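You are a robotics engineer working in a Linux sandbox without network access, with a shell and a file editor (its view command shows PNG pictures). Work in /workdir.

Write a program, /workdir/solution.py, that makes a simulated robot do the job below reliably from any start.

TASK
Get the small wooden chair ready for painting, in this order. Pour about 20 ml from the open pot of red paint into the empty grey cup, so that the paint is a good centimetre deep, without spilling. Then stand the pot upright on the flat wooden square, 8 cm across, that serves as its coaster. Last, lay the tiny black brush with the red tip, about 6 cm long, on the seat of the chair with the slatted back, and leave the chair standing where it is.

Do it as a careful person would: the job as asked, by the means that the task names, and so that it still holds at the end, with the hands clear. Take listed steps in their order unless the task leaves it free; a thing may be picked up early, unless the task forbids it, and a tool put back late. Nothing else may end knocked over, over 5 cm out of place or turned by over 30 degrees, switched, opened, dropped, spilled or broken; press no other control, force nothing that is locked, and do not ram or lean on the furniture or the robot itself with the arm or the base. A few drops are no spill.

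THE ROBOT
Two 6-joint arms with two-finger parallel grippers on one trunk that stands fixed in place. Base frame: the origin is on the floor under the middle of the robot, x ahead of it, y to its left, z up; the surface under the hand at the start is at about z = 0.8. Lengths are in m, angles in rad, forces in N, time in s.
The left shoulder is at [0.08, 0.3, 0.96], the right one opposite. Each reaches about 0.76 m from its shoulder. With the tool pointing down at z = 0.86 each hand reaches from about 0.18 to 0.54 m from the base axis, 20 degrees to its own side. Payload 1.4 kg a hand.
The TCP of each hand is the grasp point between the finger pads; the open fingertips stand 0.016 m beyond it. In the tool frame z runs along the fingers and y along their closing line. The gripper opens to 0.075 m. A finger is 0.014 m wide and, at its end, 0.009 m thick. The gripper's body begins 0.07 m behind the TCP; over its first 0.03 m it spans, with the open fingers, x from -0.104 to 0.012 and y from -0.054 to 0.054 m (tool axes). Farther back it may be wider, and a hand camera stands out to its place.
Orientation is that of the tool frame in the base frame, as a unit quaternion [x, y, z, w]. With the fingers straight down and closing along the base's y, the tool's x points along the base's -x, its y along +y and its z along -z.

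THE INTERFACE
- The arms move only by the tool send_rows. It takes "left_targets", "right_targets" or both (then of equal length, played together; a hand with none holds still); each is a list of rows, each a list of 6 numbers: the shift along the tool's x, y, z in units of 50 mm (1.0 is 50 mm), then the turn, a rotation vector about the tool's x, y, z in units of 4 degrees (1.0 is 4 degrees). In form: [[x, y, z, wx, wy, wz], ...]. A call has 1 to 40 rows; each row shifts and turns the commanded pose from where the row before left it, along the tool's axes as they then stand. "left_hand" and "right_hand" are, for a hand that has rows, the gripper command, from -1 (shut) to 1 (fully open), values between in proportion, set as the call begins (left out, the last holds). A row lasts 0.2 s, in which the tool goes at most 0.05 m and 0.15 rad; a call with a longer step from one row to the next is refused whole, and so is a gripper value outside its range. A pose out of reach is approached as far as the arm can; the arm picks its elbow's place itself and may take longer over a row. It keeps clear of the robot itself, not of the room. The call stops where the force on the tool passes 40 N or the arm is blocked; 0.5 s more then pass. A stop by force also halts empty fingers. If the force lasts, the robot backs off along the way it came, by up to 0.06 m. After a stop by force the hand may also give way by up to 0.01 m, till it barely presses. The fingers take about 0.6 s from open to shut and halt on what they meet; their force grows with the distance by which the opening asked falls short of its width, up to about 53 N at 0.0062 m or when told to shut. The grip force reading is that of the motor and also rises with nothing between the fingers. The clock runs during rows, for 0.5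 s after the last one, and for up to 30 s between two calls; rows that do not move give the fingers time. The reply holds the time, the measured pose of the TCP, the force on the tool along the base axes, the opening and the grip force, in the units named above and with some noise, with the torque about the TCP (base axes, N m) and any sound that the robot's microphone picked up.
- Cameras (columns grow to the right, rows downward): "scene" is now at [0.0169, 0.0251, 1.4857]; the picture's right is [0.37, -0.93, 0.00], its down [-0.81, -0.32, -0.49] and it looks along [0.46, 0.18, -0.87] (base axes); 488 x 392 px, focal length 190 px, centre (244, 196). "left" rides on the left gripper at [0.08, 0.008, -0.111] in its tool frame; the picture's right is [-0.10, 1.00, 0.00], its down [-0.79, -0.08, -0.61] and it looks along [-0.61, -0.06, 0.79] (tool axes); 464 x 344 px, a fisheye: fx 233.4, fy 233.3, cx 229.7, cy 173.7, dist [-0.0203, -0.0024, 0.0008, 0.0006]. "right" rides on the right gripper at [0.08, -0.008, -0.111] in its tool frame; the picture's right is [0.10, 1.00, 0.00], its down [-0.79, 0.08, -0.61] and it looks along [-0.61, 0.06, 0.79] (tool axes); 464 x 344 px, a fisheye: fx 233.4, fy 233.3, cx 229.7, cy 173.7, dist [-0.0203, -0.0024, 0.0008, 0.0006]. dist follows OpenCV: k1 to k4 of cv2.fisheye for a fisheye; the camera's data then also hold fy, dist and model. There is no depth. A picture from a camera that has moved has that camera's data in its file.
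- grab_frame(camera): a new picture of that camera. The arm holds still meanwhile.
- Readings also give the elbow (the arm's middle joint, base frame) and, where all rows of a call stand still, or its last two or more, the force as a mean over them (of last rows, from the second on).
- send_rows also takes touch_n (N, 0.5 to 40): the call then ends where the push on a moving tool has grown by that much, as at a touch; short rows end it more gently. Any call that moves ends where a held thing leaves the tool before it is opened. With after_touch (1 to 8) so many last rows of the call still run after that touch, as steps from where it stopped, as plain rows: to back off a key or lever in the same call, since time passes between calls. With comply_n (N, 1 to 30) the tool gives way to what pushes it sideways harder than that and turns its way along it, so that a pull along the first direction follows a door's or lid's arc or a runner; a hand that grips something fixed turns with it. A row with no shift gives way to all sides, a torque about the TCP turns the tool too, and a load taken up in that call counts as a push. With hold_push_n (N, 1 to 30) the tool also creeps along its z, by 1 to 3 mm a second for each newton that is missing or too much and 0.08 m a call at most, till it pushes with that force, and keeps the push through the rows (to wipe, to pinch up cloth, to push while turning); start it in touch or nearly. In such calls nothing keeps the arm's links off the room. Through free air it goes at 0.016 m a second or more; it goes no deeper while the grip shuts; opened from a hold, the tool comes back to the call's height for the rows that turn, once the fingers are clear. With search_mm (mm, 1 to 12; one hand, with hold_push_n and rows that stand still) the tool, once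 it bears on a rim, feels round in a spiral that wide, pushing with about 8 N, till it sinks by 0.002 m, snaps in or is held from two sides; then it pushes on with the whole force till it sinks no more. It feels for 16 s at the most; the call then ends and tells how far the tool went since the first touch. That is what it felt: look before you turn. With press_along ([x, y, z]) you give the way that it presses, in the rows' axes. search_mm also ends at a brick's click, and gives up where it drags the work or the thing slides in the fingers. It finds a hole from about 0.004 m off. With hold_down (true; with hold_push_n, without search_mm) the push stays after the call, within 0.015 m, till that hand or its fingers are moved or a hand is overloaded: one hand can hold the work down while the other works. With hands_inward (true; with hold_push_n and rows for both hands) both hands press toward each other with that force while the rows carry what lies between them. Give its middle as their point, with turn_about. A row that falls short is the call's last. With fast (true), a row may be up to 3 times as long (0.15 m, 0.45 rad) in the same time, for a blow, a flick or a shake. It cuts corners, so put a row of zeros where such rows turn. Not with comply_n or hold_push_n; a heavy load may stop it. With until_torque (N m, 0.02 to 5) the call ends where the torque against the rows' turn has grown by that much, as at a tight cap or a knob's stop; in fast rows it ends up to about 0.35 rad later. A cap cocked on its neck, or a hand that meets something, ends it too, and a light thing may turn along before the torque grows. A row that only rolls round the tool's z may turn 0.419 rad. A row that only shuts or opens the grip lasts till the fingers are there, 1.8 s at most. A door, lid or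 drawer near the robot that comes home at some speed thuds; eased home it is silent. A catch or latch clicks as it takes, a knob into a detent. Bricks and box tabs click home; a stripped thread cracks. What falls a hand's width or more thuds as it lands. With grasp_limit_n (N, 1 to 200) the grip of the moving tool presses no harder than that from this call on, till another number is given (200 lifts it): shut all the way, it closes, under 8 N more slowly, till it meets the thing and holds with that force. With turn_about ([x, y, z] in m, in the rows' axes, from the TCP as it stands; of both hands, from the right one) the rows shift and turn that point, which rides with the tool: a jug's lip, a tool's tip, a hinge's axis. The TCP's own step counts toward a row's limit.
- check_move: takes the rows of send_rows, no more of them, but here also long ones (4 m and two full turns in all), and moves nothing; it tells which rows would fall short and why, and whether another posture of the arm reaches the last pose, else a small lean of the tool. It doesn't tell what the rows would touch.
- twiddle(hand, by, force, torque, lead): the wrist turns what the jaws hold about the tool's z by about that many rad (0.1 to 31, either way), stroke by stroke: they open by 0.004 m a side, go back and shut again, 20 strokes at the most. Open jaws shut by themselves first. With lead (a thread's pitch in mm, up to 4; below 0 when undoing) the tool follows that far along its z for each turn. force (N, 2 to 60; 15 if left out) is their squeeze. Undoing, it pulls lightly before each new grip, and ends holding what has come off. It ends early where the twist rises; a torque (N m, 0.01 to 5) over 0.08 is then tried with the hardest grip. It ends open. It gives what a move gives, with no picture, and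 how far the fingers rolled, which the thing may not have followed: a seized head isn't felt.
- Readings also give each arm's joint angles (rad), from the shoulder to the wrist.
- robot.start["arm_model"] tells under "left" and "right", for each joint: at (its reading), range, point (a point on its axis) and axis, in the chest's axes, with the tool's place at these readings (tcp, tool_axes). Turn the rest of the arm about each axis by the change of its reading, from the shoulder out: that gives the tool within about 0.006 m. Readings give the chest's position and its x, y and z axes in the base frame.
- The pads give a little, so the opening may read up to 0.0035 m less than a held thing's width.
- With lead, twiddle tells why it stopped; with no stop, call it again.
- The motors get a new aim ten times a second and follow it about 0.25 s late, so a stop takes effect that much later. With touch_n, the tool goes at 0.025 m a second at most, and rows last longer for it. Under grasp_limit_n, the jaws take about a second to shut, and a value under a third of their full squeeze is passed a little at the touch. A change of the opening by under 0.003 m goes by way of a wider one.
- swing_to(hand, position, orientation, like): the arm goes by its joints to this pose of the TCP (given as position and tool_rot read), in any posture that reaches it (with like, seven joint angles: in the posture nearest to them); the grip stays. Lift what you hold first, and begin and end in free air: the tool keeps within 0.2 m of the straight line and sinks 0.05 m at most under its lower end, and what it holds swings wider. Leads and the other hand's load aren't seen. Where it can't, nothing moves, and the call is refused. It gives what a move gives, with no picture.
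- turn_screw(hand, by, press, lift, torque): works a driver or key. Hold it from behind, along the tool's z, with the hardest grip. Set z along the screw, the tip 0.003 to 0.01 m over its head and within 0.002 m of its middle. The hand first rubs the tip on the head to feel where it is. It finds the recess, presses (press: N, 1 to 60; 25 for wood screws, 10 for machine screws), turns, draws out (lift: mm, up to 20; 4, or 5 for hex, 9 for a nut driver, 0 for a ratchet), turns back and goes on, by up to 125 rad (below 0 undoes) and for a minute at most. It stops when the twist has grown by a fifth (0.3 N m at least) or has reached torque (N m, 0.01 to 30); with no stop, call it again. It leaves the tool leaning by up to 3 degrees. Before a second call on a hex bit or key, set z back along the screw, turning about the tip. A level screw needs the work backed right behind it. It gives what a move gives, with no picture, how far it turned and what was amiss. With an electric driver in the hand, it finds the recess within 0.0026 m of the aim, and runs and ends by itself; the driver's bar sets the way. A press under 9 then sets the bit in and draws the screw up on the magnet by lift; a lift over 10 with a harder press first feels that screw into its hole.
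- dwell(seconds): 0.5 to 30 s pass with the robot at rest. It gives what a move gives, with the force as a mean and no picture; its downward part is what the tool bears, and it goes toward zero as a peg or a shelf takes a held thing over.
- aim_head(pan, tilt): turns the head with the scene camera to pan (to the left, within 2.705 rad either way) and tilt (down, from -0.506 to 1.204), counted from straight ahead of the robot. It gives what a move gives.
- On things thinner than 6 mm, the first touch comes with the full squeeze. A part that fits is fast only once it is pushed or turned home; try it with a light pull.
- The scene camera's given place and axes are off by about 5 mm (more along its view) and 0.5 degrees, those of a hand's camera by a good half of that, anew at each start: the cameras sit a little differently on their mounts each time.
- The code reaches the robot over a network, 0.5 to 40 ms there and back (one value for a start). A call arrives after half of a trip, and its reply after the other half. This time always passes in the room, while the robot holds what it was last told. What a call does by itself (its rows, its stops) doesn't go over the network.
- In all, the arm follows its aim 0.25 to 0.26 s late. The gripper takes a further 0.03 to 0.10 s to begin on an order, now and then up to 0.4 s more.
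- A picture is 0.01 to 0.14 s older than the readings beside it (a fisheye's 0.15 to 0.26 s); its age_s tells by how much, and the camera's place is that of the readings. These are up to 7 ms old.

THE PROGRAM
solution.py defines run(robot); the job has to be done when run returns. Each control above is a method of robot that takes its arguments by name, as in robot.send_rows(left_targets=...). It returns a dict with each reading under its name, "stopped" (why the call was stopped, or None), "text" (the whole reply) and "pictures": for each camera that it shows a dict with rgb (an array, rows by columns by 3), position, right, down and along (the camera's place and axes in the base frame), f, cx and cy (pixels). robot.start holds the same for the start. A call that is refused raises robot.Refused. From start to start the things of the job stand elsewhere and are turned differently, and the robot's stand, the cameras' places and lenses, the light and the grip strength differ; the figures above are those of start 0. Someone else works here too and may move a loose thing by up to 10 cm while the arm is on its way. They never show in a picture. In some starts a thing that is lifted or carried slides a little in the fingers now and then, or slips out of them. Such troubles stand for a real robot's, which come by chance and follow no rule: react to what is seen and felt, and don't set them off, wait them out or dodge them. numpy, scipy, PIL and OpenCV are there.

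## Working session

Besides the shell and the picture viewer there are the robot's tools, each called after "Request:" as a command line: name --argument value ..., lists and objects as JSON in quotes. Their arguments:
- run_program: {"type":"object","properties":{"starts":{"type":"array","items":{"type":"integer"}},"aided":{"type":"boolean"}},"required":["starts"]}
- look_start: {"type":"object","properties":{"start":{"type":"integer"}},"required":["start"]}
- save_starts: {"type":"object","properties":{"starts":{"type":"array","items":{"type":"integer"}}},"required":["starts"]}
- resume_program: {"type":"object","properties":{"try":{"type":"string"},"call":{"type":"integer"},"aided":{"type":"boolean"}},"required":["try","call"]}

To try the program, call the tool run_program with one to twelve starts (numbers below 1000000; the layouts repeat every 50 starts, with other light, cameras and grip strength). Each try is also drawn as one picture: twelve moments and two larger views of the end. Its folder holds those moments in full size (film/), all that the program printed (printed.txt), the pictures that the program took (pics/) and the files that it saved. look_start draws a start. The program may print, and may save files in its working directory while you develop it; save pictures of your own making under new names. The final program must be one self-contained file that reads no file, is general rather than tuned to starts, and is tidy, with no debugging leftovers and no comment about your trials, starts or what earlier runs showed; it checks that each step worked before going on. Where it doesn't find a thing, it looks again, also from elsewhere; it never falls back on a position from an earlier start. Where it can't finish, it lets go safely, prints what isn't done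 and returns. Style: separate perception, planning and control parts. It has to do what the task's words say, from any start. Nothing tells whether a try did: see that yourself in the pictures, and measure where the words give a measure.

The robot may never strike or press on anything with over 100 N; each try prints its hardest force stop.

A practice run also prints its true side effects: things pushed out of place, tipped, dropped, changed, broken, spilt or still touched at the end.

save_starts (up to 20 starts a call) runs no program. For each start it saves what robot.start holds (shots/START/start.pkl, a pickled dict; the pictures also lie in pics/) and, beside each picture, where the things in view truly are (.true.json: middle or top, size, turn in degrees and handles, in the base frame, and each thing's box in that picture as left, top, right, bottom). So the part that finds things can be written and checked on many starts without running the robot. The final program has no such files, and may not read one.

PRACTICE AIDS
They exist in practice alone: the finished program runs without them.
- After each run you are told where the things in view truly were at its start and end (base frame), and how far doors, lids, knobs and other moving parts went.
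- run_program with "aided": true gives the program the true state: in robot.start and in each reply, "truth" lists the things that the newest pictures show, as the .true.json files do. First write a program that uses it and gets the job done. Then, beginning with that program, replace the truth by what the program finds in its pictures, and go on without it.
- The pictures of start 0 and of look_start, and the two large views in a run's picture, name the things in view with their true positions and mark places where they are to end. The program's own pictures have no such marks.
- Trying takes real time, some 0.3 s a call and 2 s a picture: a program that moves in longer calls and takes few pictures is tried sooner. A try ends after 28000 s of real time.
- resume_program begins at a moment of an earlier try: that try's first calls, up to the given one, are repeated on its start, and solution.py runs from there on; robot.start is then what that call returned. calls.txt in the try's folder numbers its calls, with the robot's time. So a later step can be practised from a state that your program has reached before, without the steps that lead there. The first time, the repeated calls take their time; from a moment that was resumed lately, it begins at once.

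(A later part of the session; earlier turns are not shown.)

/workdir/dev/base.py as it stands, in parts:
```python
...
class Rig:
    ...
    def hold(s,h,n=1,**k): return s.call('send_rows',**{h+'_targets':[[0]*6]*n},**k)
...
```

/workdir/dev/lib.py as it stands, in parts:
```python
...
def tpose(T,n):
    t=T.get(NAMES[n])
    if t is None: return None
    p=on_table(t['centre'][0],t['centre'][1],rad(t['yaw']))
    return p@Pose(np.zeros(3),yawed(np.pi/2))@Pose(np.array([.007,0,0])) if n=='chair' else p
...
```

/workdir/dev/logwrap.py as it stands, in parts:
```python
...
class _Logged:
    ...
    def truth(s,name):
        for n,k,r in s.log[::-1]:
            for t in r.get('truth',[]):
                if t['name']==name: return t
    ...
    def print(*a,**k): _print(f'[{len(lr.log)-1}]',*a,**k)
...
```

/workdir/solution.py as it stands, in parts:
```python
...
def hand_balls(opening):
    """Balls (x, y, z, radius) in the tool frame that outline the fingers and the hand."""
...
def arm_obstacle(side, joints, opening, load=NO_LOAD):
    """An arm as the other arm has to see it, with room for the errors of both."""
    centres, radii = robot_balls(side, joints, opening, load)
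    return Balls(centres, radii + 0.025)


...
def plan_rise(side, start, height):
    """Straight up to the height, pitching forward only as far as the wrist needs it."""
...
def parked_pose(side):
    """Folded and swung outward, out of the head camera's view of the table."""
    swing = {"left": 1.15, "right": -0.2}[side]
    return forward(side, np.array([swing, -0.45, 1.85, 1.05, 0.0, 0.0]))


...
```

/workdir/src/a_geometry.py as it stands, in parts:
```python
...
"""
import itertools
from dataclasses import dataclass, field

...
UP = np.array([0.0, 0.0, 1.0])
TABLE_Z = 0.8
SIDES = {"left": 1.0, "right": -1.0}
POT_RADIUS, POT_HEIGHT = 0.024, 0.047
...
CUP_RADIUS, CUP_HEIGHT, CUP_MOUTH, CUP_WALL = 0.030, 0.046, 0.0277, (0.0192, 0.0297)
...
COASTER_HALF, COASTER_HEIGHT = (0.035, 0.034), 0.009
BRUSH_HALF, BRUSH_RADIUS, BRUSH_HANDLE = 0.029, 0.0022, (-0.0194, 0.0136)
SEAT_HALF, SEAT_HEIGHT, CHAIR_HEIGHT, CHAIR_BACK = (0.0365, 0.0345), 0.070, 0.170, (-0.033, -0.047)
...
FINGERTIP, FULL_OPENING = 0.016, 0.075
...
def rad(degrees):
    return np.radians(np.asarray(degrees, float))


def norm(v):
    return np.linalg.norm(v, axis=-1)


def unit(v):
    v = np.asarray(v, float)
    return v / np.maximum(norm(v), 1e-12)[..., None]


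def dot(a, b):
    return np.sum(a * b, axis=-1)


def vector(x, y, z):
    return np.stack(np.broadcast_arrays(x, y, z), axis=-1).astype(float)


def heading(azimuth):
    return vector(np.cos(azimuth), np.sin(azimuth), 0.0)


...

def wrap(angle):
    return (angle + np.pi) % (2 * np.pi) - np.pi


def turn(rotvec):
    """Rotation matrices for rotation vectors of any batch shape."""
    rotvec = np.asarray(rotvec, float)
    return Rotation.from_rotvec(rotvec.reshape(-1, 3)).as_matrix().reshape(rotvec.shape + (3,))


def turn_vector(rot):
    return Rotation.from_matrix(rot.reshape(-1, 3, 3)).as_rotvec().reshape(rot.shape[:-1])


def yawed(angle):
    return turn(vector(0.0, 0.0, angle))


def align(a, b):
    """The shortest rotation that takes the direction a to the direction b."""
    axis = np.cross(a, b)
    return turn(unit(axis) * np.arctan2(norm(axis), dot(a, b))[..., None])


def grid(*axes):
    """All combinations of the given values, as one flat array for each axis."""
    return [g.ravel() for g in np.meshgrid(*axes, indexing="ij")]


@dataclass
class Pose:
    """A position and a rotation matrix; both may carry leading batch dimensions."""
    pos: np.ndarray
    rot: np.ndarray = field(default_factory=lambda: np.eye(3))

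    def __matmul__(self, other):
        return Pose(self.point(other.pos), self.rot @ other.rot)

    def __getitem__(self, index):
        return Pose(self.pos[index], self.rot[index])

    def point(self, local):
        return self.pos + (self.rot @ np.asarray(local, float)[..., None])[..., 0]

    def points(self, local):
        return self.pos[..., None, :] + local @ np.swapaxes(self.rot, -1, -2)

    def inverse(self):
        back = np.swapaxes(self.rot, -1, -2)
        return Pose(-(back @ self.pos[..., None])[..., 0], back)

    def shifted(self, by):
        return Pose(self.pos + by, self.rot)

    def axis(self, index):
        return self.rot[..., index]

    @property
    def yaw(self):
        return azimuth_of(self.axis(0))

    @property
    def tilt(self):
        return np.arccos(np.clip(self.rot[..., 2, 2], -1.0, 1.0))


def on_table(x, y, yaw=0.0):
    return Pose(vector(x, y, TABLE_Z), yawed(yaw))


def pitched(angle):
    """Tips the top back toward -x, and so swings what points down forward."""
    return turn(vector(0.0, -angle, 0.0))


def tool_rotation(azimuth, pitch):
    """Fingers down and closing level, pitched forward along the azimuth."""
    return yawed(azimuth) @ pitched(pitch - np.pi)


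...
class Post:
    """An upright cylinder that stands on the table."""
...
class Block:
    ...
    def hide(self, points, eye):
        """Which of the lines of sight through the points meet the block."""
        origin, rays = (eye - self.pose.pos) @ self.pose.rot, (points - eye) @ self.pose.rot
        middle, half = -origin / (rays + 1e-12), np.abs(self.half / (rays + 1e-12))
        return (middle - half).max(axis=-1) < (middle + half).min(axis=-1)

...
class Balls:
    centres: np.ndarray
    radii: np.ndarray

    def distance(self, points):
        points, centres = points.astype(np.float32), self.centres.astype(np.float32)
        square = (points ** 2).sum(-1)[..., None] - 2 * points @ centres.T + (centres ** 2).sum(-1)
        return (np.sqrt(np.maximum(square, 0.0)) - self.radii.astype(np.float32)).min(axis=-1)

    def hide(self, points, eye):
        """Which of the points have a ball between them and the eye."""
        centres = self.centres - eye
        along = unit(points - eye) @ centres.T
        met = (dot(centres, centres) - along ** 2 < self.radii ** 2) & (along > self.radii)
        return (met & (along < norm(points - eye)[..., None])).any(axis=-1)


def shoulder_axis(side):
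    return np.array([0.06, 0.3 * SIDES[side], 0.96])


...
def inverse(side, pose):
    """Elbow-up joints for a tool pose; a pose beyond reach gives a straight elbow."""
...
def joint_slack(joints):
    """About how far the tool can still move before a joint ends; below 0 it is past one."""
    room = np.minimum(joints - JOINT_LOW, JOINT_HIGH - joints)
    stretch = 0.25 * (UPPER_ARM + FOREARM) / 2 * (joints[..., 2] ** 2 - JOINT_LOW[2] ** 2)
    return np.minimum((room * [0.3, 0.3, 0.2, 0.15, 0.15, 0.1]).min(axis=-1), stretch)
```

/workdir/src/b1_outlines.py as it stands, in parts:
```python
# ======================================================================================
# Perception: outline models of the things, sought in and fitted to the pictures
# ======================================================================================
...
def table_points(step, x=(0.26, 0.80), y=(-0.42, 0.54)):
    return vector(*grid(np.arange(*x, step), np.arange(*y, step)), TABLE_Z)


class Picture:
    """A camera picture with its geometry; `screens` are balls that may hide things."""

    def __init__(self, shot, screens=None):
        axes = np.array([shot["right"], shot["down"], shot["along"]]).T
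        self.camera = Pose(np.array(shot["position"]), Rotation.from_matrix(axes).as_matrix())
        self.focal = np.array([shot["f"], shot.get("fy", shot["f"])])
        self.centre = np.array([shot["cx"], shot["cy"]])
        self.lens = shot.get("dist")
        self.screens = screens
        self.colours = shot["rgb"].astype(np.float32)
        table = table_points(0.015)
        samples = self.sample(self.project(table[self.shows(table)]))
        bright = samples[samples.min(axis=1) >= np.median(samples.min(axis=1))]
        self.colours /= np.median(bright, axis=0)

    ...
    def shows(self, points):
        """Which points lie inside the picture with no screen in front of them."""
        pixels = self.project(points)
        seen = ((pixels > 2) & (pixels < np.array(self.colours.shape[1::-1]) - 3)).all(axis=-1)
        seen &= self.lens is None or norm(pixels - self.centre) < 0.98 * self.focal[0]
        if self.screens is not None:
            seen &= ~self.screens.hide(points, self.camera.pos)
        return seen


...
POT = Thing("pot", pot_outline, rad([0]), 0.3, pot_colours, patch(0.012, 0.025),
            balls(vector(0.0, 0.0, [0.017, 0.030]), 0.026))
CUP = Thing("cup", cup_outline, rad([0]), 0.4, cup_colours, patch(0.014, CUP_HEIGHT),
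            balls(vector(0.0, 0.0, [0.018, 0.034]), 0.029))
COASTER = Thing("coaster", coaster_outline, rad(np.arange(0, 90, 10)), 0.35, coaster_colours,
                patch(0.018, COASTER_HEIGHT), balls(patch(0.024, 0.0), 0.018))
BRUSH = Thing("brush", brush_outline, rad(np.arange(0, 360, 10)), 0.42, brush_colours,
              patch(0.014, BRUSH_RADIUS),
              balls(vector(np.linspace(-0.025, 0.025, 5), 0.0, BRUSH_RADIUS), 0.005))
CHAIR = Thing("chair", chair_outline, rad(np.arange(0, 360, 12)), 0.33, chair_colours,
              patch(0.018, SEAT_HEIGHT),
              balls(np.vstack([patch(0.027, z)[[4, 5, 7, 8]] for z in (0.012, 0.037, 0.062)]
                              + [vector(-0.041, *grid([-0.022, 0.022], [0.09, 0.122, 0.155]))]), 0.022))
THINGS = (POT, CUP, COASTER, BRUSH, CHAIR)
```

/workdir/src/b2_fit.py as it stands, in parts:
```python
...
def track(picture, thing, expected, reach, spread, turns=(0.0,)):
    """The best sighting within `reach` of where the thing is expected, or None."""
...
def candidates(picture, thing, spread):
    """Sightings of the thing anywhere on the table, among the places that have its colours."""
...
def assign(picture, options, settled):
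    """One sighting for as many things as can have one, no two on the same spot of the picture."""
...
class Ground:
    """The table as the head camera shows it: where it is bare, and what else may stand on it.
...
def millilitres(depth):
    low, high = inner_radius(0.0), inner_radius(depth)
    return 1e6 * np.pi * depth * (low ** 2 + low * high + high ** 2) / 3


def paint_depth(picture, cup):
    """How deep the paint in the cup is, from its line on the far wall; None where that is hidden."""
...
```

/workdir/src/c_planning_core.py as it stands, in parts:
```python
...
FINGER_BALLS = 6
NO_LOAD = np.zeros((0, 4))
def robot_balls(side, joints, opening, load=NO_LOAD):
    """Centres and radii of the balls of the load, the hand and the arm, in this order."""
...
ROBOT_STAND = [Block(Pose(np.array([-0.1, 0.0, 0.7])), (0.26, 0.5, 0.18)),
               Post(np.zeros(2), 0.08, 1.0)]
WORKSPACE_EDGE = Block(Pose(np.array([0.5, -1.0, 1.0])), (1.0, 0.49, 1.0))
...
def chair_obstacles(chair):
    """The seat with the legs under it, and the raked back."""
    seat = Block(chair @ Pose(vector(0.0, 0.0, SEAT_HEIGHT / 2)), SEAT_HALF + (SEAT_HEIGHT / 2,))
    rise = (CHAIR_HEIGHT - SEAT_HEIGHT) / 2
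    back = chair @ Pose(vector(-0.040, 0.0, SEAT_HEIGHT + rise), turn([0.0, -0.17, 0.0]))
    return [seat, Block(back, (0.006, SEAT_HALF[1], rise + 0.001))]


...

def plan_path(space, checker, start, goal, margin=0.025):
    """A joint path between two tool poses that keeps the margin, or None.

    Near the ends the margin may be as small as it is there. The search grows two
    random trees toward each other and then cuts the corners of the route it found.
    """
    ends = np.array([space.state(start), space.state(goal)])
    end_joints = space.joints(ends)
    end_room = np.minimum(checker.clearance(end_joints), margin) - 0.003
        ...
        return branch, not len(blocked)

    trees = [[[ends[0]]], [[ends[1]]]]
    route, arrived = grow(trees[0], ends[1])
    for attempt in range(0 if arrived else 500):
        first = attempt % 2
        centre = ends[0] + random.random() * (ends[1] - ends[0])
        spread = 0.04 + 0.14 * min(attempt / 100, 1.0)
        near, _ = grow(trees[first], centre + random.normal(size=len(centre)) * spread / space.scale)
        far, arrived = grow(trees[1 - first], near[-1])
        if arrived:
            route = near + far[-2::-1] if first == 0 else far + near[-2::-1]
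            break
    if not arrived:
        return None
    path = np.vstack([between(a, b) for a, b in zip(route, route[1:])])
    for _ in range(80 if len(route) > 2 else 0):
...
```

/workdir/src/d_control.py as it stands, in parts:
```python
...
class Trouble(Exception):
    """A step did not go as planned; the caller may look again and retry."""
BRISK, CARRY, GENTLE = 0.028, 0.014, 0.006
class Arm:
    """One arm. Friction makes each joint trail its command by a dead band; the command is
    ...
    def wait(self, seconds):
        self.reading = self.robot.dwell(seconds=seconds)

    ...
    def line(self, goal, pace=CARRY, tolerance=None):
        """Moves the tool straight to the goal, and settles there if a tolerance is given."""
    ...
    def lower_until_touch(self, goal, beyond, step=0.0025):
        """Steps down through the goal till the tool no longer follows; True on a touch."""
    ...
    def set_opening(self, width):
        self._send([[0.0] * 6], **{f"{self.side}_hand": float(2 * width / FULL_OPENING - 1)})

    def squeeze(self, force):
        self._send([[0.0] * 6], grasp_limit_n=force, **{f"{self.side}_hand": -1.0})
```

View /workdir/start0/pics/000_scene.png

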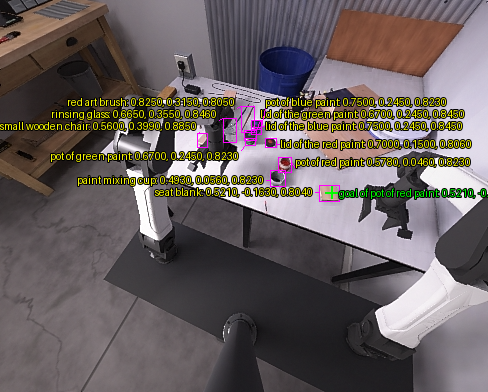

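```bash
cd /workdir; python - <<'EOF'
import re
def sub(path, old, new, count=1):
    s=open(path).read(); assert old in s, (path, old); open(path,'w').write(s.replace(old,new,count))
# geometry: balls as rows
sub('src/a_geometry.py','''    radii: np.ndarray

    def distance''','''    radii: np.ndarray

    def __add__(self, other):
        return Balls(np.vstack([self.centres, other.centres]), np.append(self.radii, other.radii))

    def distance''')
sub('src/a_geometry.py','''def shoulder_axis(side):''','''NO_BALLS = Balls(np.zeros((0, 3)), np.zeros(0))


def shoulder_axis(side):''')
sub('src/a_geometry.py','import itertools\nfrom dataclasses import dataclass, field','import copy\nimport itertools\nfrom dataclasses import dataclass, field, replace')
sub('src/b1_outlines.py','def __init__(self, shot, screens=None):','def __init__(self, shot, screens=NO_BALLS):')
sub('src/b1_outlines.py','''        if self.screens is not None:
            seen &= ~self.screens.hide(points, self.camera.pos)
        return seen
''','''        return seen & ~self.screens.hide(points, self.camera.pos)

    def behind(self, screens):
        """The same picture with further screens."""
        picture = copy.copy(self)
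        picture.screens = self.screens + screens
        return picture
''')
# checker with touchable obstacles, carry space
s=open('src/c_planning_core.py').read()
a=s.index('@dataclass\nclass Checker'); b=s.index('def plan_path')
s=s[:a]+'''@dataclass
class Checker:
    """Measures the room round one arm, with a given opening and load, among obstacles.
    The fingertips and the load may touch the `supports`; the rest of the arm may not."""
    side: str
    obstacles: list
    supports: list
    opening: float
    load: np.ndarray

    def clearance(self, joints):
        centres, radii = robot_balls(self.side, joints, self.opening, self.load)
        skip = len(self.load) + FINGER_BALLS
        gaps = [(shape.distance(centres) - radii).min(axis=-1) for shape in self.obstacles]
        gaps += [(shape.distance(centres) - radii)[..., skip:].min(axis=-1) for shape in self.supports]
        return np.min(gaps, axis=0)

    def rate(self, tools):
        """For a batch of tool poses, from 0 (impossible) to 1 (ample room and reach)."""
        joints = inverse(self.side, tools)
        rating = np.tanh(np.maximum(joint_slack(joints), 0.0) / 0.012)
        reachable = np.flatnonzero(rating)
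        for first in range(0, len(reachable), 1000):
            part = reachable[first:first + 1000]
            rating[part] *= np.tanh(np.maximum(self.clearance(joints[part]) - 0.003, 0.0) / 0.02)
        return rating


class JointSpace:
    """Paths of a hand that may turn as it likes."""
    scale = np.array([0.45, 0.45, 0.35, 0.22, 0.17, 0.1])
    wander = 1 / scale

    def __init__(self, side):
        self.side = side

    def state(self, pose):
        return inverse(self.side, pose)

    @staticmethod
    def joints(states):
        return states


class CarrySpace:
    """Paths on which a held vessel stays upright enough: its position, yaw, pitch and roll."""
    scale = np.array([1.0, 1.0, 1.0, 0.12, 0.12, 0.12])
    wander = np.array([1.0, 1.0, 0.7, 6.0, 1.0, 0.0])

    def __init__(self, side, hold):
        self.side, self.hold = side, hold

    def state(self, pose):
        vessel = pose @ self.hold
        return np.append(vessel.pos, Rotation.from_matrix(vessel.rot).as_euler("ZYX"))

    def joints(self, states):
        angles = np.clip(states[:, 3:], [-np.pi, -0.6, -0.2], [np.pi, 0.3, 0.2])
        vessel = Pose(states[:, :3], Rotation.from_euler("ZYX", angles).as_matrix())
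        return inverse(self.side, vessel @ self.hold.inverse())


'''+s[b:]
s=s.replace("* spread / space.scale)","* spread * space.wander)").replace("def plan_path(space, checker, start, goal, margin=0.025):","def plan_path(space, checker, start, goal, margin):")
open('src/c_planning_core.py','w').write(s)
EOF
mv src/c_planning_core.py src/c1_paths.py
cat > src/b3_scene.py <<'EOF'


def body_balls(poses, without=(), margin=0.0):
    return sum((Balls(pose.points(thing.body[:, :3]), thing.body[:, 3] + margin)
                for thing, pose in poses.items() if thing not in without), NO_BALLS)


class Scene:
    """Where the things stand that are in no hand, and what else is on the table."""

    def __init__(self):
        self.poses = {}
        self.doubted = []
        self.ground = None

    def doubt(self, thing):
        """Forgets a thing that a closer look did not find, and trusts that place less."""
        self.doubted.append((thing, self.poses.pop(thing)))

    def follow(self, picture):
        """Forgets the things that the picture shows to have left their places."""
        for thing, pose in list(self.poses.items()):
            view = picture.behind(body_balls(self.poses, without=[thing]))
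            sighting = fit(view, thing, pose, ON_TABLE, reaches=(3, 2, 2))
            if sighting.visible > 0.7 and sighting.score < 0.8 * thing.least_score:
                del self.poses[thing]
            elif sighting.visible > 0.7:
                self.poses[thing] = sighting.pose

    def seek(self, picture, things, spread):
        """Looks all over the table for those of the things whose places are not known."""
        def weighed(thing, sighting):
            doubts = sum(thing is other and norm(pose.pos - sighting.pose.pos) < 0.015
                         for other, pose in self.doubted)
            return replace(sighting, score=sighting.score * 0.7 ** doubts)

        options = {thing: sorted((weighed(thing, s) for s in candidates(picture, thing, spread)),
                                 key=lambda sighting: -sighting.merit)
                   for thing in things if thing not in self.poses}
        for thing, sighting in assign(picture, options, list(self.poses.items())).items():
            self.poses[thing] = on_table(*sighting.pose.pos[:2], sighting.pose.yaw)

    def map_ground(self, picture):
        self.ground = Ground(picture, body_balls(self.poses, margin=0.012))
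EOF
cat > src/c2_plans.py <<'EOF'


FAR, NEAR = 0.10, 0.045
OPENINGS = {POT: FULL_OPENING, BRUSH: 0.022}
ALL_ROUND = rad(np.arange(-180, 180, 6))
POUR_HEIGHT, FULLEST_TILT = 0.018, rad(64)


@dataclass
class Grip:
    """A way of holding a thing: `hold` is its pose in the tool's frame."""
    side: str
    thing: Thing
    hold: Pose
    liking: float = 1.0

    @property
    def load(self):
        return np.column_stack([self.hold.points(self.thing.body[:, :3]), self.thing.body[:, 3]])

    def tool(self, pose):
        return pose @ self.hold.inverse()


def pot_grips(side):
    """From above for pouring, or pitched forward, higher up and less deep, for a long reach."""
    for pitch in (5, 10, 15, 20, 28, 36, 44, 50, 56):
        height, depth = (np.interp(pitch, [20, 56], ends) for ends in ([0.030, 0.034], [0.0, 0.008]))
        tool = Pose(height * UP, tool_rotation(0.0, rad(pitch))) @ Pose(-depth * UP)
        yield Grip(side, POT, tool.inverse())


def brush_grips(side):
    """Across the handle, with the fingertips on the table; best with both equally low."""
    for end, pitch, lean in itertools.product(rad([0, 180]), rad(np.arange(-20, 51, 10)),
                                              rad([0, -8, 8, -16, 16])):
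        tips = Pose(vector(np.mean(BRUSH_HANDLE), 0.0, 0.005 * abs(np.sin(pitch))),
                    turn([lean, 0.0, 0.0]) @ tool_rotation(end, pitch))
        liking = np.exp(-(lean / 0.25) ** 2 - (pitch / 1.3) ** 2)
        yield Grip(side, BRUSH, (tips @ Pose(-FINGERTIP * UP)).inverse(), liking)


def standoff(side, tools, distance, most_lean):
    """The tools drawn back along their fingers, leaning outward as far as the reach needs it."""
    leans = np.linspace(0.0, most_lean, 5).reshape((-1,) + (1,) * tools.pos.ndim)
    rot = turn(leans * np.cross(heading(inverse(side, tools)[..., 0]), UP)) @ tools.rot
    poses = Pose(tools.pos - distance * rot[..., 2], rot)
    worth = np.minimum(joint_slack(inverse(side, poses)), 0.008 + 0.15 * distance) - 1e-3 * leans[..., 0]
    return poses[(np.argmax(worth, axis=0), *np.indices(worth.shape[1:]))]


def pouring_pose(cup, azimuth, tilt):
    """The pot, tipped back over the cup. Paint runs from its lip down its wall, so both the
    lip and the edge of the foot below it are kept over the cup's mouth."""
    foot = vector(POT_HEIGHT * np.sin(tilt) / 2 - 0.003, 0.0, CUP_HEIGHT + POUR_HEIGHT)
    upright = Pose(cup.pos, align(UP, cup.axis(2)) @ yawed(azimuth))
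    return upright @ Pose(foot, pitched(tilt)) @ Pose(vector(POT_RADIUS, 0.0, 0.0))


def pot_capacity(tilt):
    """Millilitres that the pot can hold at a tilt."""
    radius, height = POT_INSIDE
    across = np.linspace(-1.0, 1.0, 201)
    depths = np.maximum(height - radius * (across + 1) * np.tan(tilt)[..., None], 0.0)
    return 4e6 * radius ** 2 * np.mean(np.sqrt(1 - across ** 2) * depths, axis=-1)


def tilt_for_more(tilt, amount):
    """The tilt at which so many more millilitres have left the pot than at the given one."""
    tilts = rad(np.arange(80.0, 20.0, -1.0))
    return np.interp(pot_capacity(tilt) - amount, pot_capacity(tilts), tilts)


def thing_obstacles(thing, pose):
    """The shapes of a thing; the first is the one on which something may be set down."""
    if thing is CHAIR:
        return chair_obstacles(pose)
    if thing is COASTER:
        return [Block(pose, COASTER_HALF + (COASTER_HEIGHT,))]
    if thing is BRUSH:
        return [Block(pose, (BRUSH_HALF, BRUSH_RADIUS, 2 * BRUSH_RADIUS))]
    radius, height = (POT_RADIUS, POT_HEIGHT) if thing is POT else (CUP_RADIUS, CUP_HEIGHT)
    return [Post(pose.pos, radius, height + pose.pos[2] - TABLE_Z)]


@dataclass
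class Clutter:
    """The unknown things on the table; their shapes are unsure, so they only discourage."""
    ground: Ground

    def distance(self, points):
        return self.ground.distance(points) + 0.008 + np.maximum(points[..., 2] - TABLE_Z - 0.23, 0.0)


class Planner:
    """Chooses grips, places and paths in a scene; every choice is rated from 0 to 1."""

    def __init__(self, scene):
        self.scene = scene

    def checker(self, side, opening, load=NO_LOAD, without=None, support=None):
        """`support` is TableTop or the thing that the load is to come near."""
        obstacles, supports = ROBOT_STAND + [WORKSPACE_EDGE], []
        (supports if support else obstacles).append(TableTop)
        if self.scene.ground:
            obstacles.append(Clutter(self.scene.ground))
        for thing, pose in self.scene.poses.items():
            if thing is not without:
                top, *others = thing_obstacles(thing, pose)
                (supports if thing is support else obstacles).append(top)
                obstacles += others
        return Checker(side, obstacles, supports, opening, load)

    def rate_setting(self, grip, poses, support=TableTop):
        """How well the hand can take or leave its thing at each of the poses."""
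        checker = self.checker(grip.side, OPENINGS[grip.thing], grip.load, grip.thing, support)
        tools = grip.tool(poses)
        rating = checker.rate(tools)
        for distance in (NEAR, FAR):
            usable = np.flatnonzero(rating)
            if len(usable):
                above = standoff(grip.side, tools[usable], distance, 3.5 * distance)
                rating[usable] = np.minimum(rating[usable], np.sqrt(checker.rate(above)))
        return rating

    def picking(self, grip):
        """The rating of the best way to take the thing where it stands, and its pose for that."""
        pose = self.scene.poses[grip.thing]
        turns = ALL_ROUND if grip.thing is POT else np.zeros(1)
        poses = pose @ Pose(np.zeros((len(turns), 3)), yawed(turns))
        return best_of(poses, grip.liking * self.rate_setting(grip, poses))

    def pouring(self, grip):
        """The best rating for pouring, with the azimuth and the tilt at which the pot rests."""
        azimuths, rests = grid(ALL_ROUND, rad([18, 25, 32]))
        cup = self.scene.poses[CUP]
        checker = self.checker(grip.side, 2 * POT_RADIUS, grip.load, POT, CUP)
        resting = grip.tool(pouring_pose(cup, azimuths, rests))
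        stages = [resting, standoff(grip.side, resting, FAR, 0.0)]
        stages += [grip.tool(pouring_pose(cup, azimuths, tilt + 0 * rests)) for tilt in (rad(45), FULLEST_TILT)]
        pitch = np.pi - resting.tilt
        liking = np.exp(-(np.maximum(pitch - rad(30), 0.0) / 0.45) ** 2)
        rating = liking * np.min([checker.rate(stage) for stage in stages], axis=0)
        return best_of(np.column_stack([azimuths, rests]), rating)

    def standing_on_coaster(self, grip):
        coaster = self.scene.poses[COASTER]
        yaws, leans, short = grid(ALL_ROUND, rad([0, 5, 10]), [0.0, 0.005])
        places = coaster.point(COASTER_HEIGHT * UP) - short[:, None] * heading(yaws)
        poses = Pose(places + POT_RADIUS * np.sin(leans)[:, None] * UP, yawed(yaws) @ pitched(leans))
        liking = np.exp(-(leans / 0.15) ** 2 - (short / 0.008) ** 2)
        return best_of(poses, liking * self.rate_setting(grip, poses, COASTER))

    def laying_on_seat(self, grip):
        """The brush may lie any way round, and the hand may lean about it."""
        yaws, leans, ahead = grid(ALL_ROUND[::2], rad(np.arange(-30, 31, 10)), [0.004, 0.012])
        closing = grip.hold.inverse().axis(1)
        rolls = leans - np.arctan(closing[2] / closing[1])
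        poses = self.scene.poses[CHAIR] @ Pose(vector(ahead, 0.0, SEAT_HEIGHT + BRUSH_RADIUS),
                                               yawed(yaws) @ turn(vector(rolls, 0.0, 0.0)))
        poses = poses @ Pose(-BRUSH.middle)
        liking = np.exp(-(leans / 0.6) ** 2 - (ahead / 0.03) ** 2)
        return best_of(poses, liking * self.rate_setting(grip, poses, CHAIR))

    def stopover(self, thing, takers, users):
        """A bare place at which one of the rated grips can leave the thing for one of the others:
        its rating, the first grip and the thing's pose there."""
        places = self.scene.ground.bare_places(0.045)
        places = places[np.random.default_rng(0).permutation(len(places))[:90]]
        index, yaws = grid(np.arange(len(places)), ALL_ROUND[::2])
        poses = Pose(places[index], yawed(yaws))
        leave, take = (np.array([rating * grip.liking * self.rate_setting(grip, poses) for rating, grip in rated])
                       for rated in (takers, users))
        take = take.max(axis=0)
        if thing is POT:
            take = take.reshape(len(places), -1).max(axis=1)[index]
        origin = self.scene.poses.get(thing, self.scene.poses.get(CUP, poses[0])).pos
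        rating = leave * take * np.exp(-norm(poses.pos - origin) / 2.0)
        first, best = np.unravel_index(np.argmax(rating), rating.shape)
        return rating[first, best], takers[first][1], poses[best]

    def fetching(self, thing, use, held=None):
        """The grip in which to take a thing for a use and, where no one grip serves well
        enough for both, the pose at which it is to be set down and taken anew."""
        grips = [grip for side in SIDES for grip in (pot_grips if thing is POT else brush_grips)(side)]
        takers = [(1.0, held)] if held else best_rated([(self.picking(grip)[0], grip) for grip in grips], 16)
        rating, grip = max(((taking * use(grip)[0], grip) for taking, grip in takers),
                           key=lambda rated: rated[0], default=(0.0, None))
        if rating < 0.3 and takers:
            level = [grip for grip in grips if grip.liking > 0.7 and grip.hold.rot[1, 1] > 0.999]
            users = best_rated([(use(grip)[0], grip) for grip in level], 4)
            relayed, first, pose = self.stopover(thing, takers[:4], users) if users else (0.0, None, None)
            if 0.5 * relayed > rating:
                return first, pose
        if rating <= 0.0:
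            raise Trouble(f"there is no way to take the {thing.name} where it is needed")
        return grip, None


def best_of(choices, ratings):
    best = np.argmax(ratings)
    return ratings[best], choices[best]


def best_rated(rated, count):
    return sorted((pair for pair in rated if pair[0] > 0), key=lambda pair: -pair[0])[:count]
EOF
sed -i 's/^POT_LABEL, POT_NECK = .*/POT_LABEL, POT_NECK, POT_INSIDE = (0.0058, 0.0282), (0.0225, 0.0435), (0.0223, 0.043)/' src/a_geometry.py
cat > dev/q1.py <<'EOF'
from dev.lib import *
from dev.data import D
def scene_of(s):
    T=dict(truth(s)); 
    if s in D: T.update(D[s]['truth'])
    sc=Scene()
    for t in THINGS:
        p=tpose(T,t.name)
        if p is not None: sc.poses[t]=p
    class G:
        def distance(self,p): return np.ones(p.shape[:-1])
        def bare_places(self,r): return table_points(.03,(.33,.6),(-.35,.45))
    sc.ground=G(); return sc
def desc(g):
    t=g.hold.inverse(); return f"{g.side[0]}{np.degrees(np.pi-t.tilt):.0f}"+(f"/l{np.degrees(np.arcsin(t.rot[2,1])):.0f}" if g.thing is BRUSH else '')
def chain(P,thing,use,held=None):
    out=''
    for _ in range(3):
        try: g,stop=P.fetching(thing,use,held)
        except Trouble: return out+' IMPOSSIBLE',None
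        if not held: out+=f' pick {desc(g)} {P.picking(g)[0]:.2f}'; P.scene.poses.pop(thing)
        if stop is None: return out+f' use {use(g)[0]:.2f}',g
        out+=f' stop({stop.pos[0]:.2f},{stop.pos[1]:.2f})'; P.scene.poses[thing]=stop; held=None
    return out+' LOOP',None
if __name__=='__main__':
  for s in range(20):
    sc=scene_of(s); P=Planner(sc); t0=time.time(); line=f'{s}:'; g=None
    if POT in sc.poses and CUP in sc.poses:
        o,g=chain(P,POT,P.pouring); line+=o
        if g: line+=' az,rest %.0f %.0f'%tuple(np.degrees(P.pouring(g)[1]))
    if g and COASTER in sc.poses:
        o,g=chain(P,POT,P.standing_on_coaster,g); line+=' |'+o; sc.poses[POT]=sc.poses[COASTER].shifted(.009*UP)
    if BRUSH in sc.poses and CHAIR in sc.poses:
        o,g=chain(P,BRUSH,P.laying_on_seat); line+=' ||'+o
    print(line,f'{time.time()-t0:.0f}s',flush=True)
EOF
python -m dev.q1
```

```text
0: pick l28 0.66 stop(0.48,0.16) pick l5 0.98 use 0.95 az,rest -54 18 | stop(0.39,-0.02) pick r15 0.99 use 0.99 || pick l10/l0 0.94 use 0.54 6s
1: pick r5 0.66 use 0.88 az,rest 66 32 | stop(0.42,-0.02) pick r36 0.99 use 0.97 || pick l41/l8 0.01 use 0.59 3s
2: pick r5 0.99 use 0.95 az,rest 12 18 | stop(0.45,-0.11) pick r44 0.95 use 0.86 || pick l0/l0 0.96 use 0.54 3s
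3: pick l44 0.90 stop(0.42,-0.02) pick l5 0.99 use 0.95 az,rest 6 18 | stop(0.33,0.10) pick r36 0.99 use 0.99 || pick l40/l0 0.65 use 0.55 5s
4: pick r5 0.97 use 0.95 az,rest 66 18 | stop(0.33,0.04) pick r50 0.83 use 0.54 || pick l40/l0 0.40 use 0.31 3s
5: pick r5 0.86 use 0.95 az,rest 66 25 | stop(0.45,-0.05) pick r44 0.95 use 0.97 || pick l10/l0 0.94 use 0.54 2s
6: pick l5 0.99 use 0.95 az,rest 6 25 | stop(0.45,0.07) pick r36 0.99 use 0.97 || pick l0/l0 0.96 use 0.54 3s
7: pick r44 0.91 stop(0.42,0.01) pick l5 0.99 use 0.87 az,rest -24 32 | stop(0.42,0.01) pick r36 0.99 use 0.99 || pick l20/l0 0.88 use 0.47 5s
8: pick r5 0.99 use 0.95 az,rest 18 25 | stop(0.33,0.04) pick r44 0.95 use 0.84 || pick l10/l0 0.94 use 0.54 3s
9: pick r5 0.99 use 0.95 az,rest 72 18 | stop(0.36,-0.08) pick r44 0.95 use 0.98 || pick l20/l0 0.74 use 0.54 2s
10: pick r15 0.99 use 0.35 az,rest 12 32 | use 0.94 || pick l10/l0 0.93 use 0.58 2s
11: pick r5 0.94 use 0.95 az,rest 66 18 | use 0.99 1s
12: pick r44 0.94 stop(0.48,-0.14) pick r5 0.99 use 0.95 az,rest 12 18 | use 0.87 || pick l31/l-8 0.46 use 0.58 4s
13: pick r10 0.99 use 0.67 az,rest 54 32 | use 0.69 || pick l10/l0 0.92 use 0.55 1s
14: pick r5 0.99 stop(0.42,-0.05) pick l15 0.99 use 0.35 az,rest 6 32 | stop(0.48,0.04) pick r44 0.95 use 0.98 || pick l31/l8 0.54 use 0.52 6s
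15: pick r5 0.76 use 0.95 az,rest 60 25 | stop(0.48,-0.08) pick l56 0.42 use 0.10 || pick l0/l0 0.95 use 0.54 4s
16: pick r5 0.90 use 0.88 az,rest 48 32 | use 0.98 || pick l10/l0 0.94 use 0.54 2s
17: pick r28 0.99 stop(0.42,-0.05) pick l15 0.99 use 0.09 az,rest -24 32 | stop(0.42,-0.05) pick r28 0.99 use 0.99 || pick l30/l0 0.80 use 0.58 5s
18: pick r36 0.98 stop(0.36,-0.08) pick l5 0.98 use 0.95 az,rest 6 25 | stop(0.42,0.16) pick r36 0.99 use 0.99 || pick l10/l0 0.94 use 0.54 5s
19: pick r36 0.97 stop(0.48,-0.14) pick r5 0.99 use 0.95 az,rest 12 25 | use 0.99 || pick l0/l0 0.86 use 0.54 3s
```

```bash
cd /workdir; cat > src/e_task.py <<'EOF'


# ======================================================================================
# The job: looking, fetching, pouring and putting down, each checked before the next
# ======================================================================================

HEAD_AIMS = ((0.1, 0.62), (0.15, 0.93), (-0.4, 0.7), (0.6, 0.7))
ANYWHERE_A_CHAIR = Block(on_table(0.62, 0.0), (0.3, 1.0, CHAIR_HEIGHT + 0.01))
SQUEEZE = {POT: 30.0, BRUSH: 20.0}
HELD_OPENING = {POT: (0.040, 0.052), BRUSH: (0.0006, 0.008)}
WANTED_ML, TRIES = 20.0, 6


class Job:
    def __init__(self, robot):
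        self.robot = robot
        self.arms = {side: Arm(robot, side) for side in SIDES}
        self.scene = Scene()
        self.planner = Planner(self.scene)
        self.aim = None
        self.most_tilt = 0.0

    # ---- looking ---------------------------------------------------------------------

    def head_picture(self, aim):
        if aim != self.aim:
            self.robot.aim_head(pan=aim[0], tilt=aim[1])
            self.aim = aim
        screens = sum((arm_obstacle(arm.side, arm.joints, arm.opening, arm.load)
                       for arm in self.arms.values()), NO_BALLS)
        return Picture(self.robot.grab_frame(camera="scene")["pictures"]["scene"], screens)

    def hand_picture(self, arm):
        hand = hand_balls(arm.opening)
        screens = Balls(arm.pose.points(hand[:, :3]), hand[:, 3] + 0.002)
        return Picture(self.robot.grab_frame(camera=arm.side)["pictures"][arm.side], screens)

    def survey(self, *needed):
        """Brings the scene up to date, looking again and from elsewhere for needed things."""
        def missing():
            held = [arm.grip.thing for arm in self.arms.values() if arm.grip]
            return [thing for thing in THINGS if thing not in self.scene.poses and thing not in held]

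        for number, aim in enumerate(HEAD_AIMS[:1] + HEAD_AIMS):
            picture = self.head_picture(aim)
            if aim == HEAD_AIMS[0]:
                self.scene.follow(picture)
            self.scene.seek(picture, missing(), ON_TABLE)
            if aim == HEAD_AIMS[0] and all(arm.parked for arm in self.arms.values()):
                self.scene.map_ground(picture)
            if not set(missing()) & {CHAIR, *needed}:
                return
            self.withdraw()
        raise Trouble("cannot find the " + " and the ".join(thing.name for thing in missing()))

    def sight(self, arm, thing, expected, reach, picture=None):
        """The thing's pose as this arm's readings would have it, or None if it is not there."""
        picture = picture or self.hand_picture(arm)
        shift = expected.pos - self.scene.poses[thing].pos
        others = {other: pose.shifted(shift) for other, pose in self.scene.poses.items()
                  if other is not thing and pose.pos[2] > self.scene.poses[thing].pos[2] - 0.004}
        if arm.grip:
            others[arm.grip.thing] = arm.pose @ arm.grip.hold
        turns = rad([0] if len(thing.yaws) == 1 or reach < 0.02 else [0, -12, 12])
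        sighting = track(picture.behind(body_balls(others)), thing, expected, reach, FROM_HAND, turns)
        note("sight", thing, expected, sighting, arm)
        return sighting and sighting.pose

    def check_hold(self, arm, picture=None):
        """Measures how the thing lies in the fingers now."""
        grip = arm.grip
        low, high = HELD_OPENING[grip.thing]
        sighting = track(picture or self.hand_picture(arm), grip.thing, arm.pose @ grip.hold, 0.012, IN_HAND)
        note("hold", grip.thing, arm.pose @ grip.hold, sighting, arm)
        if sighting:
            grip.hold = arm.pose.inverse() @ sighting.pose
        if not low < arm.opening < high or (grip.thing is BRUSH and not sighting):
            arm.grip = None
            raise Trouble(f"the {grip.thing.name} is not in the hand")

    # ---- moving ----------------------------------------------------------------------

    def travel(self, arm, goal):
        """Takes the hand to a pose in free air, with as much room as can be had."""
        upright = arm.grip and arm.grip.thing is POT
        space = CarrySpace(arm.side, arm.grip.hold) if upright else JointSpace(arm.side)
        checker = self.planner.checker(arm.side, arm.opening, arm.load)
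        checker.obstacles += [arm_obstacle(other.side, other.joints, other.opening)
                              for other in self.arms.values() if other is not arm]
        if CHAIR not in self.scene.poses and not arm.grip:
            checker.obstacles.append(ANYWHERE_A_CHAIR)
        for margin in (0.04, 0.022, 0.008):
            path = plan_path(space, checker, arm.pose, goal, margin)
            if path is not None:
                return arm.follow(path, CARRY if arm.grip else BRISK)
        raise Trouble(f"there is no free way for the {arm.side} arm")

    def withdraw(self):
        """Leaves what the hands hold at a bare place and parks both arms."""
        for arm in self.arms.values():
            if arm.grip:
                self.put_down(arm, self.planner.setting_aside(arm.grip, arm.pose))
            if not arm.parked:
                height = arm.pose.pos[2] + 0.06 if CHAIR in self.scene.poses else 1.03
                arm.follow(plan_rise(arm.side, arm.pose, min(height, 1.03)))
                self.travel(arm, parked_pose(arm.side))

    def home_in(self, arm, landmark, goal, standoffs, lean=3.5):
        """Nears a tool pose that was planned beside a thing, looking at each standoff.
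        Returns the correction: from the planned poses to those in this arm's readings."""
        planned = seen = self.scene.poses[landmark]
        for distance in standoffs:
            above = standoff(arm.side, seen @ planned.inverse() @ goal, distance, lean * max(distance, 0.03))
            if distance == FAR:
                self.travel(arm, above)
            else:
                arm.line(above, CARRY if distance == NEAR else GENTLE)
            picture = self.hand_picture(arm)
            if arm.grip:
                self.check_hold(arm, picture)
            seen = self.sight(arm, landmark, seen, 0.036 if distance == FAR else 0.012, picture)
            if seen is None:
                self.scene.doubt(landmark)
                raise Trouble(f"the {landmark.name} is not where it was expected")
        return seen @ planned.inverse()

    def back_off(self, arm, distance):
        arm.line(standoff(arm.side, arm.pose, distance, 3.5 * distance), CARRY)

    # ---- handling --------------------------------------------------------------------

    def pick(self, grip):
        arm, thing = self.arms[grip.side], grip.thing
        arm.set_opening(OPENINGS[thing])
        goal = grip.tool(self.planner.picking(grip)[1])
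        goal = self.home_in(arm, thing, goal, (FAR, NEAR, 0.014)) @ goal
        pose, goal = goal @ grip.hold, standoff(arm.side, goal, 0.0, rad(8))
        if thing is BRUSH:
            arm.line(goal.shifted(0.006 * UP), GENTLE, 0.0015)
            if not arm.lower_until_touch(goal, 0.016):
                raise Trouble("the fingers did not meet the table")
        else:
            arm.line(goal, GENTLE, 0.002)
        arm.squeeze(SQUEEZE[thing])
        hold = arm.pose.inverse() @ pose if thing is POT else grip.hold
        arm.grip = replace(grip, hold=Pose(hold.pos * [1, 0, 1], grip.hold.rot), liking=1.0)
        del self.scene.poses[thing]
        arm.line(arm.pose.shifted(0.012 * UP), GENTLE)
        self.back_off(arm, 0.04)
        self.check_hold(arm)

    def put_down(self, arm, pose, support=None):
        """Sets the held thing down by feel; returns its pose as seen from the support."""
        grip = arm.grip
        if support:
            correction, doubt = self.home_in(arm, support, grip.tool(pose), (FAR, NEAR, 0.02)), 0.007
        else:
            self.travel(arm, standoff(arm.side, grip.tool(pose), 0.07, 0.25))
            correction, doubt = Pose(np.zeros(3)), 0.024
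        goal = standoff(arm.side, grip.tool(correction @ pose), 0.0, rad(8))
        arm.line(goal.shifted(doubt * UP), GENTLE, 0.0015)
        if not arm.lower_until_touch(goal, doubt + 0.012):
            raise Trouble(f"the {grip.thing.name} met nothing to rest on")
        note("touch", (arm.pose.pos - goal.pos) * 1000)
        left_at = arm.pose @ grip.hold
        arm.let_go(min(OPENINGS[grip.thing], arm.opening + 0.014 if grip.thing is BRUSH else 1.0))
        self.scene.poses[grip.thing] = Pose(pose.pos, yawed(pose.yaw))
        self.back_off(arm, NEAR)
        seen = self.sight(arm, grip.thing, Pose(left_at.pos, correction.rot @ yawed(pose.yaw)), 0.016)
        self.back_off(arm, FAR - NEAR)
        if seen is None:
            self.scene.doubt(grip.thing)
            raise Trouble(f"the {grip.thing.name} is not where it was put down")
        return (correction @ self.scene.poses[support]).inverse() @ seen if support else seen

    def fetch(self, thing, use, needed):
        """Gets the thing into a hand in a grip that suits its use; returns that arm."""
        for _ in range(3):
            self.survey(thing, needed)
            held = next((arm.grip for arm in self.arms.values() if arm.grip), None)
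            grip, stopover = self.planner.fetching(thing, use, held)
            note("fetch", grip, stopover)
            arm = self.arms[grip.side]
            if not held:
                self.pick(grip)
            if stopover is None:
                return arm
            self.put_down(arm, stopover)
            self.withdraw()
        raise Trouble(f"no grip on the {thing.name} suits its use")

    def tip(self, arm, cup, azimuth, goal):
        """Tips the pot over the cup, in stages between which both are sighted anew."""
        tilt = angle_between((arm.pose @ arm.grip.hold).axis(2), cup.axis(2))
        while True:
            stage = min(goal, max(tilt + rad(7), rad(36)))
            tilts = np.linspace(tilt, stage, 12)[1:]
            arm.follow(inverse(arm.side, arm.grip.tool(pouring_pose(cup, azimuth, tilts))), GENTLE)
            picture = self.hand_picture(arm)
            self.check_hold(arm, picture)
            cup = self.sight(arm, CUP, cup, 0.01, picture) or cup
            tilt = angle_between((arm.pose @ arm.grip.hold).axis(2), cup.axis(2))
            self.most_tilt = max(self.most_tilt, tilt)
            note("tilt", np.degrees([stage, tilt]))
            if stage == goal:
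                return cup

    def gauge(self, arm, cup):
        """Millilitres in the cup as the hand's camera shows them, or None."""
        picture = self.hand_picture(arm).behind(body_balls({POT: arm.pose @ arm.grip.hold}))
        depth = paint_depth(picture, self.sight(arm, CUP, cup, 0.01, picture) or cup)
        note("depth", depth, depth and millilitres(depth))
        return depth and millilitres(depth)

    # ---- the three steps -------------------------------------------------------------

    def pour(self):
        arm = self.fetch(POT, self.planner.pouring, CUP)
        _, (azimuth, rest) = self.planner.pouring(arm.grip)
        cup = self.scene.poses[CUP]
        cup = self.home_in(arm, CUP, arm.grip.tool(pouring_pose(cup, azimuth, rest)), (FAR, NEAR), 0.0) @ cup
        arm.line(arm.grip.tool(pouring_pose(cup, azimuth, rest)), GENTLE)
        amount = self.gauge(arm, cup)
        for _ in range(5):
            if amount is not None and amount > WANTED_ML - 1.5:
                break
            goal = tilt_for_more(self.most_tilt, WANTED_ML - amount) if amount else max(self.most_tilt + rad(5), rad(52))
            cup = self.tip(arm, cup, azimuth, min(goal, rad(70)))
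            for _ in range(3):
                arm.wait(2.0)
                self.hand_picture(arm)
            cup = self.tip(arm, cup, azimuth, rest)
            arm.wait(4.0)
            amount = self.gauge(arm, cup)
        for _ in range(3):
            arm.wait(5.0)
            self.gauge(arm, cup)
        arm.line(standoff(arm.side, arm.pose, NEAR, 0.0), GENTLE)

    def stand_pot(self):
        arm = self.fetch(POT, self.planner.standing_on_coaster, COASTER)
        seen = self.put_down(arm, self.planner.standing_on_coaster(arm.grip)[1], COASTER)
        note("on coaster", seen.pos * 1000, np.degrees(seen.tilt))
        if np.abs(seen.pos[:2]).max() > 0.012:
            raise Trouble("the pot stands over the coaster's edge")

    def lay_brush(self):
        arm = self.fetch(BRUSH, self.planner.laying_on_seat, CHAIR)
        seen = self.put_down(arm, self.planner.laying_on_seat(arm.grip)[1], CHAIR)
        note("on seat", seen.pos * 1000, np.degrees(seen.yaw))
        if np.abs(seen.pos[:2]).max() > 0.022:
            raise Trouble("the brush lies at the seat's edge")

    def recover(self):
        """Backs away from whatever went wrong."""
        for arm in self.arms.values():
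            if arm.grip and not HELD_OPENING[arm.grip.thing][0] < arm.opening:
                arm.grip = None
            if not arm.parked:
                self.back_off(arm, NEAR)

    def carry_out(self, step):
        for _ in range(TRIES):
            try:
                if not any(arm.grip for arm in self.arms.values()):
                    self.withdraw()
                step()
                return True
            except Trouble as trouble:
                print(f"Trying again: {trouble}.")
                self.recover()
        return False


def run(robot):
    job = Job(robot)
    steps = [(job.pour, "pouring the paint"), (job.stand_pot, "standing the pot on its coaster"),
             (job.lay_brush, "laying the brush on the chair")]
    while steps and job.carry_out(steps[0][0]):
        print(f"Done: {steps.pop(0)[1]}.")
    job.withdraw()
    if steps:
        print("Not done: " + "; ".join(name for _, name in steps) + ".")
EOF
python - <<'EOF'
def sub(path, old, new, count=1):
    s=open(path).read(); assert old in s, (path, old); open(path,'w').write(s.replace(old,new,count))
sub('src/a_geometry.py','''def wrap(angle):''','''def angle_between(a, b):
    return np.arctan2(norm(np.cross(a, b)), dot(a, b))


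def wrap(angle):''')
sub('src/a_geometry.py','''    axis = np.cross(a, b)
    return turn(unit(axis) * np.arctan2(norm(axis), dot(a, b))[..., None])''','''    return turn(unit(np.cross(a, b)) * angle_between(a, b)[..., None])''')
sub('src/d_control.py','''    @property
    def lead(self):''','''    @property
    def load(self):
        return self.grip.load if self.grip else NO_LOAD

    @property
    def parked(self):
        return norm(self.pose.pos - parked_pose(self.side).pos) < 0.04

    @property
    def lead(self):''')
sub('src/d_control.py','''    def squeeze(self, force):''','''    def let_go(self, width):
        self.grip = None
        self.set_opening(width)

    def squeeze(self, force):''')
sub('src/c2_plans.py','''    def fetching(self, thing''','''    def setting_aside(self, grip, tool):
        """A pose at a bare place, near the hand if it can be, at which to leave its thing."""
        places = self.scene.ground.bare_places(0.04)
        index, yaws = grid(np.arange(len(places)), ALL_ROUND[::3])
        poses = Pose(places[index], yawed(yaws))
        return best_of(poses, self.rate_setting(grip, poses) * np.exp(-norm(poses.pos - tool.pos) / 0.5))[1]

    def fetching(self, thing''')
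sub('src/c2_plans.py','''        return best_of(poses, grip.liking * self.rate_setting(grip, poses))''','''        support = COASTER if grip.thing is POT else CHAIR if pose.pos[2] > TABLE_Z + 0.03 else TableTop
        return best_of(poses, grip.liking * self.rate_setting(grip, poses, support))''')
EOF
cat > dev/logwrap.py <<'EOF'


# ---- development only: logging wrapper ----
import pickle as _pickle, time as _time
_NAMES={'pot':'pot of red paint','cup':'paint mixing cup','coaster':'seat blank','brush':'stubby brush','chair':'small wooden chair'}
class _Logged:
    def __init__(s, robot):
        s._r=robot; s.start=robot.start; s.Refused=robot.Refused; s.log=[('start',None,robot.start)]; s.notes=[]; s.lines=[]
    def __getattr__(s, name):
        f=getattr(s._r,name)
        def call(**k):
            r=f(**k); s.log.append((name,k,r)); return r
        return call
def _plain(x):
    if isinstance(x,Pose): return ('pose',x.pos,x.rot)
    if isinstance(x,Thing): return x.name
    if isinstance(x,Sighting): return ('sighting',_plain(x.pose),x.score,x.visible)
    if isinstance(x,Arm): return ('arm',x.side,_plain(x.pose),x.opening,x.grip and _plain(x.grip))
    if isinstance(x,Grip): return ('grip',x.side,x.thing.name,_plain(x.hold))
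    if isinstance(x,dict): return {_plain(k):_plain(v) for k,v in x.items()}
    return x
def note(kind,*a):
    i=len(LOG.log)-1; LOG.notes.append((i,kind,[_plain(x) for x in a]))
    f=lambda v,d=1: np.array2string(np.round(np.asarray(v,float),d),separator=',',suppress_small=True).replace(' ','')
    if kind in('sight','hold'):
        t,e,s,arm=a
        txt=f'{t.name} '+('NONE' if s is None else f'{s.score:.2f} vis {s.visible:.2f} d{f((s.pose.point(t.middle)-e.point(t.middle))*1000)} r{f(np.degrees(turn_vector(s.pose.rot@e.rot.T)))}')+f' w{arm.opening*1000:.1f}'
    elif kind=='fetch':
        g,st=a; t=g.hold.inverse(); txt=f"{g.thing.name} {g.side} pitch {np.degrees(np.pi-t.tilt):.0f} lean {np.degrees(np.arcsin(t.rot[2,1])):.0f} stop {None if st is None else f(st.pos,2)}"
    elif kind=='scene': txt=' '.join(f'{t.name}{f([*p.pos[:2]*1000,np.degrees(p.yaw)],0)}' for t,p in a[0].items())
    else: txt=' '.join(x if isinstance(x,str) else 'None' if x is None else f(x,4 if np.abs(x).max()<.1 else 1) for x in a)
    LOG.lines.append(f'[{i}] {kind} {txt}')
_run=run
_print=print
def run(robot):
    global print
    lr=_Logged(robot); globals()['LOG']=lr
    def print(*a,**k):
        lr.lines.append(f'[{len(lr.log)-1}] '+' '.join(map(str,a)))
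        if not str(a[0]).startswith('Done'): _print(f'[{len(lr.log)-1}]',*a,**k)
    t0=_time.process_time()
    try: _run(lr)
    finally:
        _pickle.dump(lr.log,open('log.pkl','wb')); _pickle.dump(lr.notes,open('notes.pkl','wb')); open('notes.txt','w').write('\n'.join(lr.lines)+f'\ncpu {_time.process_time()-t0:.0f}\n')
EOF
cat > dev/build.sh <<'EOF'
#!/bin/bash
cd /workdir
if [ "$1" = final ]; then cat src/[a-e]*.py | grep -v '^ *note(' > solution.py; else cat src/[a-e]*.py dev/logwrap.py > solution.py; fi
python -c "import ast;ast.parse(open('solution.py').read())" && wc -l solution.py
EOF
chmod +x dev/build.sh
python - <<'EOF'
s=open('/workdir/src/e_task.py').read()
s=s.replace('''            if not set(missing()) & {CHAIR, *needed}:''','''            note("scene", self.scene.poses)
            if not set(missing()) & {CHAIR, *needed}:''')
open('/workdir/src/e_task.py','w').write(s)
EOF
dev/build.sh; df -h /workdir | tail -1
```

```text
1682 solution.py
/dev/vda        252G  1.8G   80G   3% /
```

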